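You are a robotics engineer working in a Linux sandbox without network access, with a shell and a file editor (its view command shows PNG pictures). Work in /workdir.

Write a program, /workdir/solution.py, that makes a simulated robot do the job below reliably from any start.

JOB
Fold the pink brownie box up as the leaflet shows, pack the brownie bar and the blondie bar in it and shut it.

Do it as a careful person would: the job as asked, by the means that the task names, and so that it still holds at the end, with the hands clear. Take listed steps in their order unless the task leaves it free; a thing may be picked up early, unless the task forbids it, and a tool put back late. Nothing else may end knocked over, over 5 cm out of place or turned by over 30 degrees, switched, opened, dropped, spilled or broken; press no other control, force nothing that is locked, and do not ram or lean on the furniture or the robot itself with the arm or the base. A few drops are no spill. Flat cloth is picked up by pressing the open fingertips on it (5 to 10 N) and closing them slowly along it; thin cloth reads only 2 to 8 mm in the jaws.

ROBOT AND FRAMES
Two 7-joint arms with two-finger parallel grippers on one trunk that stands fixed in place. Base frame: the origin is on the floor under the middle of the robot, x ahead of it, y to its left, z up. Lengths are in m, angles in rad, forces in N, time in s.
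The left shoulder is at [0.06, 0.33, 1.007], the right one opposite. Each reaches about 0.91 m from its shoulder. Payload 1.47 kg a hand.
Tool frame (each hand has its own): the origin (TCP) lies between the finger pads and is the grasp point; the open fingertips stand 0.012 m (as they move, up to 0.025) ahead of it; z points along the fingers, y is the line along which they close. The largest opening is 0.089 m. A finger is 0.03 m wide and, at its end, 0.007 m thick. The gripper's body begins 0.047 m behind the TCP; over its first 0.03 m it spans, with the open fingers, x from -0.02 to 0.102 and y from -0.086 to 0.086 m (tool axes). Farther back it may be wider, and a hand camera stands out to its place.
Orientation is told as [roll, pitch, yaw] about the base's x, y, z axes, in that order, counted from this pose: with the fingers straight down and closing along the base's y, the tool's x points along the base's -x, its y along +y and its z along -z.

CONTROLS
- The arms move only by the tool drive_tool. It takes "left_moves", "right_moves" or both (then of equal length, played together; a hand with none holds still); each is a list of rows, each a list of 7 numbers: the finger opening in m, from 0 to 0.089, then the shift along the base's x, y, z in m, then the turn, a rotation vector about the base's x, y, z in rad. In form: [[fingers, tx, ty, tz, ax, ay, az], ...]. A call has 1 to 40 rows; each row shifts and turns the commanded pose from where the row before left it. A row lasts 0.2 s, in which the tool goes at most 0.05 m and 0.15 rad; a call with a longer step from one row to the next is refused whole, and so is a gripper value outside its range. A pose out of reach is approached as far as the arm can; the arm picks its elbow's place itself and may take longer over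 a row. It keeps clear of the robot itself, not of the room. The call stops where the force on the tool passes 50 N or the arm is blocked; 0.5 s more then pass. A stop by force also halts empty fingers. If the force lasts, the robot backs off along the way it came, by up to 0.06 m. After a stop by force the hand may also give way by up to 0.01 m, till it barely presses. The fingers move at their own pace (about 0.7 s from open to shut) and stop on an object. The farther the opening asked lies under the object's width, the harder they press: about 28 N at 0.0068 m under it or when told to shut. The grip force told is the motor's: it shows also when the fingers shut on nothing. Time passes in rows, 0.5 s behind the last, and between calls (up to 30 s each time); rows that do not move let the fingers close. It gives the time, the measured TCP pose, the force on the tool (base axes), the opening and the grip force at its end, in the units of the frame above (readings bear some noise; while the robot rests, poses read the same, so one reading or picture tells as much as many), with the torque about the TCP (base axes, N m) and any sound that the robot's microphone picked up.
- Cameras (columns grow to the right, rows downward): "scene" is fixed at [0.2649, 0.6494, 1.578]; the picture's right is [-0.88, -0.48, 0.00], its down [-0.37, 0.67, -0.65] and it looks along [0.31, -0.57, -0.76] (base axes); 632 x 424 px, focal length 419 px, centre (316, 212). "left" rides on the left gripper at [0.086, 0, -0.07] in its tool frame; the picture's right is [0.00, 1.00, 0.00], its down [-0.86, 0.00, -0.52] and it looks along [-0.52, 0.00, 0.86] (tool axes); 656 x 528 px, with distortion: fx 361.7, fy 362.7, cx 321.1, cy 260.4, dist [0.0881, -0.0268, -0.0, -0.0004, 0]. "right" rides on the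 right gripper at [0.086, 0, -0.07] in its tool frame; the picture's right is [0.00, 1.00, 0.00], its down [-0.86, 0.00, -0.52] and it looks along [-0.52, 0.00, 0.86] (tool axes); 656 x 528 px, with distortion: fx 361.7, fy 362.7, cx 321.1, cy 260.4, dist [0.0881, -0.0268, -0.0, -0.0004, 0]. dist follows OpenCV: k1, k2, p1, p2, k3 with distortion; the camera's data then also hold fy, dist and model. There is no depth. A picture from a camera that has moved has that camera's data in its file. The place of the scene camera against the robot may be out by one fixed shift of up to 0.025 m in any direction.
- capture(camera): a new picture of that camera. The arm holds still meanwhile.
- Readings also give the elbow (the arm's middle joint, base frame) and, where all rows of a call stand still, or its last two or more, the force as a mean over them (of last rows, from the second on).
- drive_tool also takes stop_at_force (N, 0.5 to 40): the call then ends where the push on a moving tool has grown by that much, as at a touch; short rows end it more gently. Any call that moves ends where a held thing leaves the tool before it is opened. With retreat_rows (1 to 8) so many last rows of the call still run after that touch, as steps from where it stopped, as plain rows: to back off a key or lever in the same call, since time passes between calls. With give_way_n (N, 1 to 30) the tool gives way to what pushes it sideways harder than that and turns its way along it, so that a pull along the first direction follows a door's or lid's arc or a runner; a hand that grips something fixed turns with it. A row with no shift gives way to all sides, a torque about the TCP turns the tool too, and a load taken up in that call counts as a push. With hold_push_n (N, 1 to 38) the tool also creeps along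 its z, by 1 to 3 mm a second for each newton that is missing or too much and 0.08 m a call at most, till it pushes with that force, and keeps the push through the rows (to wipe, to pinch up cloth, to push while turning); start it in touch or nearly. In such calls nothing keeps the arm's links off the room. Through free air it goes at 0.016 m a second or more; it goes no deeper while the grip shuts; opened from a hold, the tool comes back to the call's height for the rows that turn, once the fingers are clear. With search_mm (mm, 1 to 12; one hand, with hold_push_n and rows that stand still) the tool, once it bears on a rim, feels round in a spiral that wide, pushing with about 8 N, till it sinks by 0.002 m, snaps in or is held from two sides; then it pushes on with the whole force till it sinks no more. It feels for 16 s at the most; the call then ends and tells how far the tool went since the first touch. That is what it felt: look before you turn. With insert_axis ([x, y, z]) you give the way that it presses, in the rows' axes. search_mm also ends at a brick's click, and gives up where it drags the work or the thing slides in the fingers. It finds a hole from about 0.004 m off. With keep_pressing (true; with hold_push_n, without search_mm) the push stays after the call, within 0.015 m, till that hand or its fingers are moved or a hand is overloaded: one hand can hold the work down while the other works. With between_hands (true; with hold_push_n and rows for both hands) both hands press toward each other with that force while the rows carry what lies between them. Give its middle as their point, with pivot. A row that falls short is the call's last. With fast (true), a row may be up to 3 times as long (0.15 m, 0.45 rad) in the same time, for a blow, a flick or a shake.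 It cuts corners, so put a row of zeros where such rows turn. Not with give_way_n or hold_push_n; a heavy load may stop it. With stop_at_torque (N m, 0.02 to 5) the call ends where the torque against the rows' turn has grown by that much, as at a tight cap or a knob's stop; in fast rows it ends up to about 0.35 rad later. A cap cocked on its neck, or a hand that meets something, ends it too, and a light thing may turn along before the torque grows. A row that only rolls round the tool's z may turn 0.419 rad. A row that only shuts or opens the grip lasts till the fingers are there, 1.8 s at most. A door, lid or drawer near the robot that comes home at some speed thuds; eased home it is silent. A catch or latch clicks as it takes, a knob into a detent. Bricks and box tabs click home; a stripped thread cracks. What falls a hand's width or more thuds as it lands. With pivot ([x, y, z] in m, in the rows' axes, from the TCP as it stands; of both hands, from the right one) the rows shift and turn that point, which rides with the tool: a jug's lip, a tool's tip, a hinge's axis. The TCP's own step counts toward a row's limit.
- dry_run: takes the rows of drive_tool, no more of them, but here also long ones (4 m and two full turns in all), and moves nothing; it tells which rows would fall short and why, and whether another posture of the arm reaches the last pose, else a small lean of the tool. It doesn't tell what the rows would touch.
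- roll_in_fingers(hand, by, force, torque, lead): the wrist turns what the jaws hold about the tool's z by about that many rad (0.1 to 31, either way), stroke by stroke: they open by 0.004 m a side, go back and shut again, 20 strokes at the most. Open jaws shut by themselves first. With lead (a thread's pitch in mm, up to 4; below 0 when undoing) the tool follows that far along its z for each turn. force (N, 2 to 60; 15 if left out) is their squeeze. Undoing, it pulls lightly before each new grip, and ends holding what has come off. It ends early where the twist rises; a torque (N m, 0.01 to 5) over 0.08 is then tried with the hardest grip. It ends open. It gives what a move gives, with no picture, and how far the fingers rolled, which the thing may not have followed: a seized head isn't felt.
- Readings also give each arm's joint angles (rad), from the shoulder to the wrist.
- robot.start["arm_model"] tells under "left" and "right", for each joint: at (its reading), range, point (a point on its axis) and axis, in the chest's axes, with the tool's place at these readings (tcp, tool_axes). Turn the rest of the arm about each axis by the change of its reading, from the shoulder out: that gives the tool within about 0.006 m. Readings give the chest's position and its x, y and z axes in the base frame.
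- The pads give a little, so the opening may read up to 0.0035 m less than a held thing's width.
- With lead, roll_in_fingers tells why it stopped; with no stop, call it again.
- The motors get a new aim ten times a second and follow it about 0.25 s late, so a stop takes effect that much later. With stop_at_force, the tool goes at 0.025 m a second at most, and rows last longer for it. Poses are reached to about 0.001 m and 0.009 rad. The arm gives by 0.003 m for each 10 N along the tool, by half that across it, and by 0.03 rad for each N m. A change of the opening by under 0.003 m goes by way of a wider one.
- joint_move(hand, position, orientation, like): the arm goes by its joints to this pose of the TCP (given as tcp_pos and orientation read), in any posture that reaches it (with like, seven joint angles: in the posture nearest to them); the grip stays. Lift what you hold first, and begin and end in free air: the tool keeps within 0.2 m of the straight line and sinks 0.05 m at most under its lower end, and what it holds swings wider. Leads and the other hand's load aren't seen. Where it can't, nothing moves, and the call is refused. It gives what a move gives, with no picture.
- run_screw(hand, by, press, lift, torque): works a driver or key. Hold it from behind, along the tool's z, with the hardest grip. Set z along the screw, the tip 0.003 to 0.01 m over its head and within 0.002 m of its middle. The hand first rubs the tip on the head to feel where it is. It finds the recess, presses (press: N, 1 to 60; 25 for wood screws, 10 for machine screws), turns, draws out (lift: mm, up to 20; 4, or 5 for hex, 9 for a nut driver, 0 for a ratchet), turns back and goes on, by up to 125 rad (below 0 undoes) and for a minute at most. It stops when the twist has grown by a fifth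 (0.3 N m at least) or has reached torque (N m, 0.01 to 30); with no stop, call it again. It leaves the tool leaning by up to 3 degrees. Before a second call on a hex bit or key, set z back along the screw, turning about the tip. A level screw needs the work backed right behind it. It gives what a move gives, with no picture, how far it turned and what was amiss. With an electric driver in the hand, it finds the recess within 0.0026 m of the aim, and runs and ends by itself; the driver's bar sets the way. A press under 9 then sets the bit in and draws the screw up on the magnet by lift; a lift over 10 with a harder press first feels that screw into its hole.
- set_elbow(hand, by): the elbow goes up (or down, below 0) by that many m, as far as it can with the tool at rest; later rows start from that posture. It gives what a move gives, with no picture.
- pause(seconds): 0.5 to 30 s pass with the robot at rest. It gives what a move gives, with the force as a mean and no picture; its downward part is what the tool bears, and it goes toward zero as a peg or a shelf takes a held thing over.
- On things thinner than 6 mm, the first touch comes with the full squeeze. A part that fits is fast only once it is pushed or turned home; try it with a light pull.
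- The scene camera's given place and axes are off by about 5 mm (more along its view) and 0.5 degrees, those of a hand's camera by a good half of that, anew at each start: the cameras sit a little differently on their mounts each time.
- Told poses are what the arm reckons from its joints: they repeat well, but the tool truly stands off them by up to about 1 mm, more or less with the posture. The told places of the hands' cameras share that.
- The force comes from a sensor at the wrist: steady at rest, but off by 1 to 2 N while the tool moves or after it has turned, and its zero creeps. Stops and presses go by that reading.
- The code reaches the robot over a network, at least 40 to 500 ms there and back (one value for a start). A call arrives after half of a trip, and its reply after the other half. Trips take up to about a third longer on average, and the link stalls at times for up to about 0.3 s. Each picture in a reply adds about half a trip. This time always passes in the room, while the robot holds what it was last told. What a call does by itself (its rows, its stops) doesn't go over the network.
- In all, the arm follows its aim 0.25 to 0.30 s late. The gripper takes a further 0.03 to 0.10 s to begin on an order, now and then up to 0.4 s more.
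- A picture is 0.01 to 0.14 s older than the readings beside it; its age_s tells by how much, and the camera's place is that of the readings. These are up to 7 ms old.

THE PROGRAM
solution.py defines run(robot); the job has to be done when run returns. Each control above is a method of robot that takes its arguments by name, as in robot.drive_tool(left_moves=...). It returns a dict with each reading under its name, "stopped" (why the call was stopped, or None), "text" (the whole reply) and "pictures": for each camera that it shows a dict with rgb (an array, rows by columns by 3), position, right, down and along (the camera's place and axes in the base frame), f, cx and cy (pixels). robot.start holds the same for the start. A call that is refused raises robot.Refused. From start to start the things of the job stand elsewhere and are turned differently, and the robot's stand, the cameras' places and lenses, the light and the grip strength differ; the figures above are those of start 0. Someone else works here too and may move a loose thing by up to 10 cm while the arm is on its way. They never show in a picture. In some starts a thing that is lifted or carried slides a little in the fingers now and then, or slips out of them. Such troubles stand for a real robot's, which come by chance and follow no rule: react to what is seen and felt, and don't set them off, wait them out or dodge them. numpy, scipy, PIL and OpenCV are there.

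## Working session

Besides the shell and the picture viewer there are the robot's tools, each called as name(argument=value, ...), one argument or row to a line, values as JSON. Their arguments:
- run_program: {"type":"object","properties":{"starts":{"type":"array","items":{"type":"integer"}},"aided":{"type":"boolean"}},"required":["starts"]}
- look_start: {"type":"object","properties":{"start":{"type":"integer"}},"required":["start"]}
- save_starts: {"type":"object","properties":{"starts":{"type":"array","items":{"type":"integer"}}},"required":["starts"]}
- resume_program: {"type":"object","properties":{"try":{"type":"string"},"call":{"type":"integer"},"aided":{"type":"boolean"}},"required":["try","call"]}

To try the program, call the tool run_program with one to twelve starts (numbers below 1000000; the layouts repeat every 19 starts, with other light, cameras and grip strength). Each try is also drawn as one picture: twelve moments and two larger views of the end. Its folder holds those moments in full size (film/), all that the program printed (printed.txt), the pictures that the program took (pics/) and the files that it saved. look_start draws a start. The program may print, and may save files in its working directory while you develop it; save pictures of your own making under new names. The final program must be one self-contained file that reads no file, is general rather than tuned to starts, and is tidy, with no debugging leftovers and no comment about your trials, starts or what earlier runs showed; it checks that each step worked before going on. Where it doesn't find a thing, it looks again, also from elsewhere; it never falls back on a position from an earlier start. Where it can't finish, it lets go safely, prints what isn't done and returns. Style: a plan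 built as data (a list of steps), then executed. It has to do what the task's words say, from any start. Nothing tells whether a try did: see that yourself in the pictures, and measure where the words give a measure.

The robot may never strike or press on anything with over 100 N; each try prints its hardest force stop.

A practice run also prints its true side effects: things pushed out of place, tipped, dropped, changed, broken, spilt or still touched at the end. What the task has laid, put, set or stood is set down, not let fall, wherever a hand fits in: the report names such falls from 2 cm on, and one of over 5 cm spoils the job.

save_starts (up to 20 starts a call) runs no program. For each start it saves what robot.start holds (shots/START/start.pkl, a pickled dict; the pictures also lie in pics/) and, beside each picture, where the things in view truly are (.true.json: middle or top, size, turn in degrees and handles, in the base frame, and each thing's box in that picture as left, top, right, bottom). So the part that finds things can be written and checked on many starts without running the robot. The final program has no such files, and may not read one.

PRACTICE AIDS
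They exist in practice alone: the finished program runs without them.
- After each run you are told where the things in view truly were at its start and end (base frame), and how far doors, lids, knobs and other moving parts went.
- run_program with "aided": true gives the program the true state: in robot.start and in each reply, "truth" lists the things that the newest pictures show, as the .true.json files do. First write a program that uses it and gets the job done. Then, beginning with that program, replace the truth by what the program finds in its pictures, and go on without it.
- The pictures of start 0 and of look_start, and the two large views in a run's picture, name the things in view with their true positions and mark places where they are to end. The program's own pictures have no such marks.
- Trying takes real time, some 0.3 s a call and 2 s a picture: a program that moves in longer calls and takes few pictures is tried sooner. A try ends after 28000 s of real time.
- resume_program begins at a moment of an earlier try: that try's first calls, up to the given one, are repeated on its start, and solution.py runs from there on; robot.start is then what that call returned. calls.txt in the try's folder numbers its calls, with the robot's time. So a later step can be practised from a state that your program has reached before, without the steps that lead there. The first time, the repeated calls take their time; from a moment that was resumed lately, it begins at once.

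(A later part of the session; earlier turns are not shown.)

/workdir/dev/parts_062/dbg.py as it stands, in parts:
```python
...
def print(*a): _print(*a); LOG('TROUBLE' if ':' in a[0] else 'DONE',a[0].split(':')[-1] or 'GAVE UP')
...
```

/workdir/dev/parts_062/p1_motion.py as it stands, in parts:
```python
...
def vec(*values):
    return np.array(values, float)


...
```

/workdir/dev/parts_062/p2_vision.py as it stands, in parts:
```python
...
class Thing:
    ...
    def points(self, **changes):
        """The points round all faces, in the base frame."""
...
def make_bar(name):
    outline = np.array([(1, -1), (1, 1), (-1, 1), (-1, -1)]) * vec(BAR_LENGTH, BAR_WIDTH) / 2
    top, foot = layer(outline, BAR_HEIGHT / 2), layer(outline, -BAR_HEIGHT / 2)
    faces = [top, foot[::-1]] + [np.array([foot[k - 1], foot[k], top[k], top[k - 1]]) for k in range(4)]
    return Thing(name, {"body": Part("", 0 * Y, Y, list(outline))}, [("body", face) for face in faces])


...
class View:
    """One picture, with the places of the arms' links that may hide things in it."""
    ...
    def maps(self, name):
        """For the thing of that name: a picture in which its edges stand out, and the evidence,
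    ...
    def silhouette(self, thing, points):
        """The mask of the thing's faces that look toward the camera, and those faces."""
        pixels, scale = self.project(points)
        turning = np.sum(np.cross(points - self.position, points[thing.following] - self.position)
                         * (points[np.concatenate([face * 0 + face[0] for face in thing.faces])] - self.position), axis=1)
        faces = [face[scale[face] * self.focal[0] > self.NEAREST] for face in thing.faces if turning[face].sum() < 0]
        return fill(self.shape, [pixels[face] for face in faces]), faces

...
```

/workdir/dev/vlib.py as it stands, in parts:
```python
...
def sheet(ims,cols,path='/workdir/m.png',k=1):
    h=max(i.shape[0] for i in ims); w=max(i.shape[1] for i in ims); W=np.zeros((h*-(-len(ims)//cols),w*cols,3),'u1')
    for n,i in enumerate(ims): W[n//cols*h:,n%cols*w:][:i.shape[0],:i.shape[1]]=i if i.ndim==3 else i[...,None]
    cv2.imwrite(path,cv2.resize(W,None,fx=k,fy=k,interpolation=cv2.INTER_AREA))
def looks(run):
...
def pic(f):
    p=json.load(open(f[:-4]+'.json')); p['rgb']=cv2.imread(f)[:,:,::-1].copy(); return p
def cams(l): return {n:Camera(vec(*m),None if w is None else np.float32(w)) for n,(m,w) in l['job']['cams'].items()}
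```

```bash
cd /workdir/dev; cat parts/p2_vision.py
```

```text
# ---------------------------------------------------------------- the things

CARD = 2.8
HALF = CARD / 2
BAR_LENGTH, BAR_WIDTH, BAR_HEIGHT = 100.0, 46.0, 20.0
SLAB = vec(130, 190, 6)
SIDES = {-1: "near", 1: "far"}
ENDS = {-1: "front", 1: "back"}


@dataclass
class Part:
    """A panel of the flat blank. The box's frame is at the middle of its floor, with y toward the lid."""
    parent: str
    hinge: np.ndarray
    outward: np.ndarray
    outline: list


def blank_parts():
    def mirrored(points):
        return [(-x, y) for x, y in reversed(points)]

    def whole(*half):
        return list(half) + mirrored(half)
    parts = {
        "floor": Part("", 0 * Y, Y, whole((76.3, -81.5), (76.3, 81.5))),
        "front wall": Part("floor", -81.5 * Y, -Y, whole((76.7, -129.4), (76.7, -81.5))),
        "wall top": Part("front wall", -129.4 * Y, -Y, whole((73.7, -136.2), (73.7, -129.4))),
        "inner wall": Part("wall top", -136.2 * Y, -Y, whole((24, -181.8), (27, -184.8), (56.8, -184.8), (59.8, -181.8),
                                                             (70.7, -181.8), (73.7, -136.2))),
        "back wall": Part("floor", 81.5 * Y, Y, whole((75, 81.5), (75, 129.6))),
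        "lid": Part("back wall", 129.6 * Y, Y, whole((72, 129.6), (72, 282.8))),
        "flap": Part("lid", 282.3 * Y, Y, whole((67.4, 282.8), (55.2, 322.9))),
    }
    for side, name in SIDES.items():
        placed = list if side > 0 else mirrored
        parts[name + " side"] = Part("floor", 76.3 * side * X, side * X,
                                     placed([(76.3, -78), (124.3, -78), (124.3, 78), (76.3, 78)]))
        parts[name + " front ear"] = Part(name + " side", -78 * Y, -Y,
                                          placed([(79.5, -137.5), (112.4, -137.5), (122.4, -117.5), (122.4, -78), (79.5, -78)]))
        parts[name + " back ear"] = Part(name + " side", 78 * Y, Y,
                                         placed([(79.5, 78), (122.4, 78), (122.4, 114.2), (112.4, 134.2), (79.5, 134.2)]))
        parts[name + " wing"] = Part("lid", 71.8 * side * X, side * X,
                                     placed([(72, 132.3), (92, 147.3), (104.3, 165), (112, 180.3), (112, 260.8), (72, 276.8)]))
    return parts


class Thing:
    """Flat faces of one colour. The state holds the place (mm), the turn and the hinge angles (degrees)."""

    def __init__(self, name, parts, faces):
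        self.name, self.parts = name, parts
        self.state = dict.fromkeys(["x", "y", "z", "yaw", "pitch", "roll", *parts], 0.0)
        self.faces, points, owners = [], [], []
        for part, corners in faces:
            first = len(points)
            for start, end in zip(corners, np.roll(corners, -1, axis=0)):
                points += list(np.linspace(start, end, int(np.linalg.norm(end - start) / 6) + 1, endpoint=False))
            self.faces.append(np.arange(first, len(points)))
            owners += [list(parts).index(part)] * (len(points) - first)
        self.flat, self.owners = np.array(points), np.array(owners)
        self.following = np.concatenate([np.roll(face, -1) for face in self.faces])

    @property
    def frame(self):
        return Frame(vec(*(self.state[axis] for axis in "xyz")), self.state["yaw"])

    def points(self, **changes):
        """The points round all faces, in the base frame."""
        state = {**self.state, **changes}
        attitude = Rotation.from_euler("xyz", [state["roll"], state["pitch"], state["yaw"]], degrees=True)
        placed = {"": (attitude.as_matrix(), vec(*(state[axis] for axis in "xyz")))}
        for name, part in self.parts.items():
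            (rot, shift), hinge = placed[part.parent], part.hinge + HALF * Z
            own = cv2.Rodrigues(np.radians(state[name]) * vec(part.outward[1], -part.outward[0], 0))[0]
            placed[name] = rot @ own, shift + rot @ (hinge - own @ hinge)
        rots, shifts = (np.array(column)[self.owners] for column in zip(*(placed[name] for name in self.parts)))
        return np.einsum("nij,nj->ni", rots, self.flat) + shifts


def layer(outline, height):
    return np.array([(x, y, height) for x, y in outline], float)


def make_box():
    parts = blank_parts()
    return Thing("box", parts, [(name, face) for name, part in parts.items()
                                for face in (layer(part.outline, CARD), layer(part.outline, 0)[::-1])])


def make_bar(name):
    outline = np.array([(1, -1), (1, 1), (-1, 1), (-1, -1)]) * vec(BAR_LENGTH, BAR_WIDTH) / 2
    top, foot = layer(outline, BAR_HEIGHT / 2), layer(outline, -BAR_HEIGHT / 2)
    faces = [top, foot[::-1]] + [np.array([foot[k - 1], foot[k], top[k], top[k - 1]]) for k in range(4)]
    return Thing(name, {"body": Part("", 0 * Y, Y, list(outline))}, [("body", face) for face in faces])


# ---------------------------------------------------------------- seeing

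def ramp(values, low, high):
    return np.clip((values - low) / (high - low), 0, 1)


def sample(image, pixels):
    pixels = np.clip(pixels, -99, 9999).astype(np.float32)
    return cv2.remap(image, pixels[..., 0], pixels[..., 1], cv2.INTER_LINEAR)


def fill(shape, polygons):
    mask = np.zeros(shape, np.float32)
    for polygon in polygons:
        if len(polygon) > 2:
            cv2.fillPoly(mask, [np.round(np.clip(polygon, -2e4, 2e4) * 8).astype(np.int32)], 1.0, shift=3)
    return mask


@dataclass
class Camera:
    """What is learnt of a camera: how it sits on its mount (mm, degrees) and its colour cast."""
    mount: np.ndarray = field(default_factory=lambda: np.zeros(6))
    white: np.ndarray = None


class View:
    """One picture, with the places of the arms' links that may hide things in it."""
    NEAREST = 15.0
    LINK_RADIUS = 90.0

    def __init__(self, camera, picture, links):
        self.camera, self.links = camera, links
        self.position = vec(*picture["position"]) * 1e3
        self.axes = np.array([picture["right"], picture["down"], picture["along"]], float)
        self.focal = vec(picture["f"], picture.get("fy", picture["f"]))
        self.centre = vec(picture["cx"], picture["cy"])
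        self.distortion = vec(*picture.get("dist", (0, 0)))
        rgb = cv2.GaussianBlur(np.asarray(picture["rgb"], np.float32), (0, 0), 0.8)
        if camera.white is None:
            grey = rgb[np.ptp(rgb, axis=2) < 0.25 * rgb.max(axis=2)]
            camera.white = np.median(grey[grey[:, 1] >= np.percentile(grey[:, 1], 60)], axis=0)
        rgb /= camera.white
        self.red, green, blue = cv2.split(rgb / np.float32(np.percentile(rgb[::4, ::4, 0], 85)))
        self.shape, self.colours = self.red.shape, (self.red, green, blue)
        self.cache = {}

    def project(self, points):
        """The pixels of the points, and the mm that a pixel spans at each."""
        local = (points - self.position) @ self.axes.T - self.camera.mount[:3]
        local = local @ cv2.Rodrigues(np.radians(self.camera.mount[3:]))[0]
        flat = local[..., :2] / np.maximum(local[..., 2:], 1.0)
        square = np.minimum(np.sum(flat ** 2, axis=-1, keepdims=True), 1.7)
        stretch = 1 + square * (self.distortion[0] + square * self.distortion[1])
        return self.centre + self.focal * flat * stretch, local[..., 2] / self.focal[0]

    def maps(self, name):
        """For the thing of that name: a picture in which its edges stand out, and the evidence,
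        which is 1 on its colour, -1 where something else is plainly seen and 0 where it may be hidden."""
        if name not in self.cache:
            red, green, blue = self.colours
            total = red + green + blue + 0.02
            magenta, warmth = (red + blue - 2 * green) / total, (red - blue) / total
            plain = ramp(red, 0.35, 0.5)
            if name == "box":
                contrast, like = 2 * red + blue - 3 * green, ramp(magenta, 0.05, 0.1) * ramp(red, 0.28, 0.38)
            elif name == "blondie":
                contrast, like = green - blue, ramp(warmth, 0.14, 0.22) * ramp(magenta, 0.07, 0.03) * ramp(red, 0.3, 0.5)
            else:
                contrast = -red - 4 * magenta
                like = (ramp((red - green) / total, 0.04, 0.065) * ramp(magenta, 0.11, 0.08)
                        * ramp((green - blue) / total, 0.11, 0.08) * ramp(red, 0.85, 0.7))
            if name != "box":
                like = cv2.morphologyEx(cv2.medianBlur(like, 3), cv2.MORPH_CLOSE, np.ones((7, 7)))
                plain = np.maximum(plain, ramp(magenta, 0.11, 0.13))
            for pixel, scale in zip(*self.project(self.links)):
                if scale * self.focal[0] > self.LINK_RADIUS:
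                    cv2.circle(plain, tuple(int(value) for value in pixel), int(self.LINK_RADIUS / scale), 0.0, -1)
            self.cache[name] = contrast, like - (1 - like) * plain
        return self.cache[name]

    def silhouette(self, thing, points):
        """The mask of the thing's faces that look toward the camera, and those faces."""
        pixels, scale = self.project(points)
        turning = np.sum(np.cross(points - self.position, points[thing.following] - self.position)
                         * (points[np.concatenate([face * 0 + face[0] for face in thing.faces])] - self.position), axis=1)
        faces = [face[scale[face] * self.focal[0] > self.NEAREST] for face in thing.faces if turning[face].sum() < 0]
        return fill(self.shape, [pixels[face] for face in faces]), faces

    def agreement(self, thing, **changes):
        """The evidence that the thing covers in this state, in square mm."""
        scale = (self.position[2] - thing.state["z"]) / max(-self.axes[2, 2], 0.5) / self.focal[0]
        return np.sum(self.silhouette(thing, thing.points(**changes))[0] * self.maps(thing.name)[1]) * scale ** 2

    def edges(self, thing, reach):
        """Seeks the thing's outline within reach (mm). Gives a function for how far the outline is off
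        the edges found (mm), their weights, and the number of places where an edge should have been seen."""
        points, (contrast, evidence) = thing.points(), self.maps(thing.name)
        mask, faces = self.silhouette(thing, points)
        pixels, scale = self.project(points)
        chosen = np.concatenate(faces + [[0]])
        along = pixels[thing.following[chosen]] - pixels[chosen]
        middle, scale = pixels[chosen] + along / 2, np.maximum(scale[chosen], 0.05)
        normal = along[:, ::-1] * (-1, 1) / (np.linalg.norm(along, axis=1, keepdims=True) + 1e-9)

        def across(image, offsets):
            return sample(image, middle[:, None] + offsets[..., None] * normal[:, None])
        beside = np.maximum(2.5, 2.5 / scale)[:, None] * vec(-1, 1, 2)
        outline = np.all(np.abs(across(mask + 1, beside) - (2, 1, 1)) < 0.2, axis=1)
        offsets = np.maximum(0.6, reach / scale / 20)[:, None] * np.arange(-25, 26)
        like, level = np.maximum(across(evidence, offsets), 0), across(contrast, offsets)
        fall = np.maximum(level[:, 4:-6] - level[:, 6:-4], 0)
        offsets, step = offsets[:, 5:-5], like[:, :-10] - like[:, 10:]
        merit = fall * (step > 0.5) * np.maximum(0, 1 - (offsets / (1 + 1.2 * reach / scale[:, None])) ** 2)
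        peak = fall ** 2 * (np.abs(np.arange(41) - merit.argmax(axis=1)[:, None]) <= 3) + 1e-12
        found = middle + normal * (np.sum(peak * offsets, axis=1) / peak.sum(axis=1))[:, None]
        hit = outline & (merit.max(axis=1) > 0)
        due = hit | outline & np.all(np.abs(across(evidence, beside * 1.5)) > 0.6, axis=1)

        def misses(now):
            places = self.project((now[chosen[hit]] + now[thing.following[chosen[hit]]]) / 2)[0]
            return np.sum((places - found[hit]) * normal[hit], axis=1) * scale[hit]
        misses.debug = chosen[hit], found[hit], middle[due & ~hit]
        return misses, 1 / (4 + 2 * scale[hit] ** 2), due.sum()


def fit(thing, views, spreads, reaches, camera=None):
    """Lays the thing's outline on the edges in the views, by changing the parts of its state named in spreads
    and the mount of the camera, if one is given. Gives for each view the number of places where outline and
    edge meet and the number where they should."""
    free = [(thing.state, key, spread) for key, spread in spreads.items()]
    free += [(camera.mount, k, 5 if k < 3 else 0.7) for k in range(6) if camera]
    gone = np.zeros(len(free))
    for reach in reaches:
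        finders, weights, due = zip(*(view.edges(thing, reach) for view in views))

        def misses():
            points = thing.points()
            return np.concatenate([finder(points) for finder in finders])
        base, slopes, step = misses(), [], np.zeros(len(free))
        for values, key, spread in free:
            values[key] += 0.01 * spread
            slopes.append((misses() - base) / 0.01)
            values[key] -= 0.01 * spread
        slopes = np.array(slopes)
        for width in reach * vec(2, 1, 0.7, 0.5, 0.5, 0.5):
            weighted = slopes * np.concatenate(weights) / (1 + ((base + step @ slopes) / width) ** 2) ** 2
            step = -np.linalg.solve(weighted @ slopes.T + np.eye(len(free)), weighted @ base + gone)
        gone += step
        for (values, key, spread), change in zip(free, step):
            values[key] += change * spread
    return np.array([np.sum(np.abs(finder(thing.points())) < 2.5) for finder in finders]), np.array(due)


def ground(centre, span, cell):
    """A level grid round the centre; its columns run along x and its rows along y."""
    steps = np.arange(-(span // cell), span // cell + 1) * cell
    return centre + steps[None, :, None] * X + steps[:, None, None] * Y


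def search(thing, views, span, turns, cell=4.0):
    """Tries every place within the span and every one of the turns. Gives the best score,
    which is about 1 for each view with the whole thing in it, and that state."""
    origin, best = thing.frame.origin, (-np.inf, None)
    size = int((np.linalg.norm(thing.points() - origin, axis=1).max() + 30) // cell)
    places = ground(origin, span, cell)
    plane = ground(origin, span + size * cell, cell)
    floors = [sample(view.maps(thing.name)[1], view.project(plane)[0]) for view in views]
    for by in turns:
        points = thing.points(yaw=thing.state["yaw"] + by)
        score = -0.02 * np.tanh(np.linalg.norm(places - origin, axis=2) / 10 + abs(by) / 3)
        for view, floor in zip(views, floors):
            rays = points - view.position
            cast = view.position + rays * (origin[2] - view.position[2]) / np.minimum(rays[:, 2:], -5)
            inside = fill((2 * size + 1,) * 2, [(cast[face] - origin)[:, :2] / cell + size for face in thing.faces])
            ring = cv2.dilate(inside, np.ones((7, 7))) - inside
            template = 0.6 * inside / (inside.sum() + 1) - 0.4 * ring / (ring.sum() + 1)
            score += cv2.matchTemplate(floor, template.astype(np.float32), cv2.TM_CCORR)
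        if score.max() > best[0]:
            x, y, z = places.reshape(-1, 3)[score.argmax()]
            best = score.max(), {"x": x, "y": y, "z": z, "yaw": thing.state["yaw"] + by}
    return best


def find_blank(box, views):
    """Places the flat blank by the view in which its outline fits best, and tells whether it does fit.
    The size at which it appears tells the table's height."""
    before, trials = box.state, [(0, box.state)]
    for view in views:
        count, _, stats, middles = cv2.connectedComponentsWithStats((view.maps(box.name)[1] > 0.5).astype(np.uint8))
        for height in range(600, 960, 30) if count > 1 else ():
            ray = np.append((middles[1 + stats[1:, cv2.CC_STAT_AREA].argmax()] - view.centre) / view.focal, 1) @ view.axes
            x, y, z = view.position + ray * (height - view.position[2]) / min(ray[2], -0.1)
            box.state = {**before, "x": x, "y": y, "z": z}
            box.state.update(search(box, [view], 200, range(-180, 180, 8), 8.0)[1])
            met, due = map(sum, fit(box, [view], {"x": 50, "y": 50, "z": 50, "yaw": 10}, (25, 15, 8, 4)))
            if met > max(70, 0.75 * due):
                trials.append((4 * met - 3 * due, box.state))
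    box.state = max(trials, key=lambda trial: trial[0])[1]
    return len(trials) > 1


def calibrate(box, views, spreads):
    """Learns how a camera sits from its views of the flat blank; with spreads, the blank's place as well."""
    met, due = fit(box, views, spreads, (25, 15, 8, 5, 3, 3), views[0].camera)
    if np.any(met < 0.7 * due):
        raise Trouble("the pictures of the blank do not agree")


def measure(box, views, part):
    """The angle of the part that agrees best with the views; where they can't tell, the one it is thought to have."""
    return max(range(0, 121, 6), key=lambda angle: sum(view.agreement(box, **{part: angle}) for view in views)
               - 10 * min(abs(angle - box.state[part]), 40))


def track(box, views, *guesses):
    """Updates the box's place and measures the parts named in the guesses at their angles, the likeliest first.
    Tells whether the outline then fits the views."""
    before, trials = box.state, []
    for rank, guess in enumerate(guesses or ({},)):
        box.state = {**before, **guess}
        for place in ({}, search(box, views, 140, range(-24, 25, 4))[1]):
            box.state = {**before, **guess, **place}
            fit(box, views, {"x": 4, "y": 4, "yaw": 2}, (8,))
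            for part in guess:
                box.state[part] = measure(box, views, part)
            spreads = {part: 6 if part in guess else 3 if box.state[part] > 10 else 0.5 for part in list(box.parts)[1:]}
            met, due = map(sum, fit(box, views, {"x": 3, "y": 3, "yaw": 1.5, **spreads}, (8, 5, 3, 3)))
            trials.append((2 * met - due - 8 * (rank > 0), met > max(45, 0.65 * due), box.state))
    _, fits, state = max(trials, key=lambda trial: trial[0])
    box.state = state if fits else before
    return fits


def find_bar(bar, views, span):
    """Seeks a bar within the span of where it was thought to be; tells whether it was found."""
    before = dict(bar.state)
    score, state = search(bar, views, span, range(-90, 90, 15))
    bar.state.update(state)
    met, due = map(sum, fit(bar, views, {"x": 10, "y": 10, "yaw": 10}, (8, 5, 3)))
    if score > 0.45 and met > max(22, 0.4 * due):
        return True
    bar.state = before
    return False


def find_table_edge(box, views):
    """The x at which the dark floor gives way to the table."""
    plane = ground(box.frame.origin, 320, 2.0)[40:-40:4, :150]
    seen = np.max([sample(view.red, view.project(plane)[0]) for view in views], axis=0)
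    rise = np.mean((seen[:, 4:] - seen[:, :-4]) * (seen[:, :-4] > 0.05) * (np.roll(seen, 3, axis=1)[:, :-4] > 0), axis=0)
    return plane[0, rise.argmax() + 2 if rise.max() > 0.08 else 0, 0]


def find_leaflet(box, views):
    """The least x of the leaflet's pink drawings, as seen against the table."""
    plane, least = ground(box.frame.origin + 280 * X, 280, 2.0), np.inf
    for view in views:
        blank = cv2.dilate(view.silhouette(box, box.points())[0], np.ones((15, 15)))
        marks = cv2.erode(view.maps(box.name)[1] * (1 - blank) * (view.red > 0.5), np.ones((4, 4)))
        least = np.min(plane[sample(marks, view.project(plane)[0]) > 0.9, 0], initial=least)
    return least
```

```bash
cd /workdir/dev; cat vlib.py | head -40; cat final.sh; python3 - <<'EOF'
import glob,numpy as np
array=list; inf=1e9
class Frame:
    def __init__(s,origin,yaw): pass
np.set_printoptions(precision=2,suppress=True)
for d in sorted(glob.glob('/workdir/runs/054*')):
    R=[eval(l) for l in open(d+'/joints.txt')]
    o=[]
    for tag in ('touch_table','fold_side','fold_wing','make_way','pack','shut_lid'):
        r=[x for x in R if x['tag']==tag]
        if r: o.append(f"{tag[:6]}{np.array(r[0]['left_joint angles'][:3])}")
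    print(d[-2:],*o)
EOF
```

```text
import pickle,json,time,sys,glob
exec(open('/workdir/dev/parts/p1_motion.py').read()+open('/workdir/dev/parts/p2_vision.py').read()+open('/workdir/dev/parts/p3_fold.py').read())
array=np.array; inf=np.inf
np.set_printoptions(precision=1,suppress=True,linewidth=200)
def overlay(v,rgb,things,k=1):
    im=cv2.resize(np.ascontiguousarray(rgb[:,:,::-1]),None,fx=k,fy=k,interpolation=cv2.INTER_CUBIC)
    for t in things:
        P=t.points(); px=(v.project(P)[0]+.5)*k-.5
        for f in v.silhouette(t,P)[1]:
            if len(f)>2: cv2.polylines(im,[(np.clip(px[f],-9999,9999)*8).astype('i4')],True,(255,80,0),1,cv2.LINE_AA,3)
        _,a,b=v.edges(t,3)[0].debug
        for p in a: cv2.circle(im,tuple(((p+.5)*k).astype(int).tolist()),1,(0,255,0),-1)
        for p in b: cv2.circle(im,tuple(((p+.5)*k).astype(int).tolist()),2,(0,0,255),-1)
    return im
def sheet(ims,cols,path='/workdir/m.png',k=1):
    h=max(i.shape[0] for i in ims); w=max(i.shape[1] for i in ims); W=np.zeros((h*-(-len(ims)//cols),w*cols,3),'u1')
    for n,i in enumerate(ims): W[n//cols*h:,n%cols*w:][:i.shape[0],:i.shape[1]]=i if i.ndim==3 else i[...,None]
    cv2.imwrite(path,cv2.resize(W,None,fx=k,fy=k,interpolation=cv2.INTER_AREA))
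def looks(run):
    d=glob.glob(f'/workdir/runs/{run}')[0]; st=pickle.load(open('/workdir/shots/%d/start.pkl'%(int(d.split('start')[-1])%19),'rb'))
    files=[f for f in sorted(glob.glob(d+'/pics/*.png'),key=lambda f:int(f.split('/')[-1].split('_')[0])) if '/000_' not in f]; out=[]
    L=list(map(eval,open(d+'/looks.txt'))); files=files[len(files)-sum(len(l['pics']) for l in L):]
    for l in L:
        A=[Arm(h,st) for h in HANDS]
        for a in A: a.joints=vec(*l['q'][a.name])
        l['links']=np.vstack([a.links() for a in A]); l['files']={c:files.pop(0) for c in l['pics']}; out.append(l)
        assert all(c in f for c,f in l['files'].items())
    return out
def pic(f):
    p=json.load(open(f[:-4]+'.json')); p['rgb']=cv2.imread(f)[:,:,::-1].copy(); return p
def cams(l): return {n:Camera(vec(*m),None if w is None else np.float32(w)) for n,(m,w) in l['job']['cams'].items()}
cd /workdir/dev; cat parts/p[0-8]*.py | grep -v 'misses.debug' > ../solution.py; python3 -c "import ast;ast.parse(open('/workdir/solution.py').read())"; wc -l ../solution.py
28 touch_[-0.08 -0.33  0.32] fold_s[-0.07 -0.51  0.22] make_w[-0.56 -0.04  0.35] pack[-0.82 -0.14  0.62]
30 touch_[ 0.44  0.49 -0.43] fold_s[ 0.77 -0.41 -0.34] make_w[ 0.5  -0.1  -0.46] pack[ 0.34 -0.14 -0.36] shut_l[ 0.45  0.41 -0.33]
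39 touch_[ 0.58  0.2  -0.39] fold_s[ 0.71 -0.4  -0.28] make_w[ 0.2  -0.09 -0.17] pack[-0.01 -0.13 -0.04] shut_l[0.13 0.38 0.06]
40 touch_[ 0.83  0.31 -0.53] fold_s[ 0.75 -0.41 -0.33] make_w[ 0.23 -0.08 -0.2 ] pack[ 0.07 -0.13 -0.11] shut_l[ 0.23  0.39 -0.06]
41 touch_[ 0.52  0.56 -0.26] fold_s[ 0.61 -0.4  -0.19] make_w[ 0.12 -0.07 -0.1 ] pack[-0.06 -0.13  0.01] shut_l[0.1  0.39 0.1 ]
42 touch_[0.23 0.07 0.07] fold_s[ 0.17 -0.45  0.15] make_w[-0.37 -0.09  0.27] pack[-0.59 -0.15  0.5 ] shut_l[-0.35  0.44  0.63]
44 touch_[ 0.46  0.61 -0.21] fold_s[ 0.41 -0.37  0.04] make_w[-0.14 -0.08  0.16] pack[-0.4  -0.12  0.33] shut_l[-0.16  0.43  0.41]
46 touch_[ 0.42  0.11 -0.08] fold_s[ 0.42 -0.38  0.03] make_w[-0.14 -0.1   0.15] pack[-0.33 -0.14  0.26] shut_l[-0.2   0.41  0.45]
47 touch_[-0.12 -0.34  0.37] fold_s[-0.1  -0.52  0.25] make_w[-0.47 -0.07  0.27] pack[-0.7  -0.14  0.5 ] shut_l[-0.47  0.44  0.67]
48 touch_[ 0.96  0.47 -0.66] fold_s[ 0.83 -0.36 -0.38] make_w[ 0.29 -0.1  -0.26] pack[ 0.1  -0.14 -0.14] shut_l[ 0.26  0.39 -0.09]
```

```bash
cd /workdir/runs; grep -H . 04[4-9]*/printed.txt 05[0-4]*/printed.txt 062*/printed.txt | grep -v -e ':done' -e 'is folded' | grep -v '^04[4-8]' | cut -c1-200; cd ../dev; cat > t7.py <<'EOF'
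from vlib import *
ims=[]
for d in sorted(glob.glob('/workdir/runs/054*')+glob.glob('/workdir/runs/052*')):
    o=[]
    try: LL=looks(d.split('/')[-1])
    except Exception as e: print(d,e); continue
    for l in LL:
        for n,t in l['bars'].items():
            if t['centre'][2]>0.815 and 'right' in l['files']:
                b=make_bar(n[:-4]); b.state.update(zip('xyz',vec(*t['centre'])*1e3),yaw=t['yaw']); p=pic(l['files']['right'])
                v=View(cams(l)['right'],p,l['links']); m=v.silhouette(b,b.points())[0]; e=v.maps(b.name)[1]; o.append(f"{n[:2]}{(m*e).sum()/m.sum():.2f}")
                if len(ims)<8: ims+= [p['rgb'][:,:,::-1],(e*100+100+m*50).astype('u1')]
    print(d[-11:],*o)
sheet(ims,4,k=.4)
EOF
python3 t7.py
```

```text
049_start17/printed.txt:fold the flap up: the flap has not stayed folded
049_start17/printed.txt:fold the flap up: the flap has not stayed folded
049_start17/printed.txt:fold the flap up: the flap has not stayed folded
049_start17/printed.txt:fold the flap up: the flap has not stayed folded
049_start17/printed.txt:Not done: fold the flap up
049_start18/printed.txt:fold the flap up: the flap has not stayed folded
049_start18/printed.txt:fold the flap up: the flap has not stayed folded
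049_start18/printed.txt:pack the brownie bar: the bar is not in the fingers
052_start24/printed.txt:pack the brownie bar: the box does not look as it should
052_start28/printed.txt:find the blank and the bars: the pictures of the blank do not agree
052_start28/printed.txt:find the blank and the bars: the pictures of the blank do not agree
052_start28/printed.txt:find the blank and the bars: the pictures of the blank do not agree
052_start28/printed.txt:find the blank and the bars: the pictures of the blank do not agree
052_start28/printed.txt:Not done: find the blank and the bars
052_start30/printed.txt:find the blank and the bars: the pictures of the blank do not agree
052_start30/printed.txt:find the blank and the bars: the pictures of the blank do not agree
052_start30/printed.txt:find the blank and the bars: the pictures of the blank do not agree
052_start30/printed.txt:find the blank and the bars: the pictures of the blank do not agree
052_start30/printed.txt:Not done: find the blank and the bars
052_start31/printed.txt:pack the brownie bar: the box does not look as it should
052_start35/printed.txt:pack the blondie bar: stopped in row 1 (right hand): the held thing left the tool; the commanded pose is now the measured one
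054_start28/printed.txt:pack the brownie bar: the bar is not in the fingers
054_start28/printed.txt:pack the brownie bar: the bar is not in the fingers
054_start28/printed.txt:pack the brownie bar: the fingers have landed on something
054_start28/printed.txt:pack the brownie bar: the fingers have landed on something
054_start28/printed.txt:Not done: pack the brownie bar
062_start62/printed.txt:roll the inner wall over and lock it: stopped in row 2 (left hand): the force on the tool passed its limit at 50 N (the readings are from after the stop); the commanded pose is
062_start62/printed.txt:roll the inner wall over and lock it: the tabs did not find their slots
062_start62/printed.txt:shut the lid: right hand out of reach
062_start62/printed.txt:shut the lid: the box is not to be seen
062_start62/printed.txt:shut the lid: the box is not to be seen
062_start62/printed.txt:shut the lid: the box is not to be seen
062_start62/printed.txt:Not done: shut the lid
062_start64/printed.txt:pack the blondie bar: stopped in row 6 (right hand): the held thing left the tool; the commanded pose is now the measured one
062_start66/printed.txt:slide the blank to where both hands reach it: stopped in row 4 (left hand): the force on the tool passed its limit at 50 N (the readings are from after the stop); the commanded
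052_start19 br0.51 br0.49 bl0.67 bl0.65
052_start24 br0.43 br0.40 br0.52 bl0.55 bl0.71
052_start26 br0.60 br0.58 bl0.77 bl0.81
052_start28
052_start30
052_start31 br0.45 br0.48 br0.42 br0.44 bl0.52 bl0.66
052_start32 br0.50 br0.50 bl0.73 bl0.74
052_start33 br0.51 br0.50 bl0.75 bl0.73
052_start35 br0.61 br0.57 bl0.71 bl0.75
052_start36 br0.52 br0.48 bl0.69 bl0.64
054_start28
054_start30 br0.57 br0.55 bl0.72 bl0.73
054_start39 br0.59 br0.49 bl0.78 bl0.75
054_start40 br0.54 br0.10 bl0.68 bl0.45
054_start41 br0.55 br0.53 bl0.77 bl0.74
054_start42 br0.58 br0.50 bl0.70 bl0.74
054_start44 br0.46 br0.50 bl0.74 bl0.75
054_start46 br0.57 br0.51 bl0.73 bl0.68
054_start47 br0.51 br0.35 bl0.68 bl0.67
054_start48 br0.56 br0.38 bl0.73 bl0.61
```

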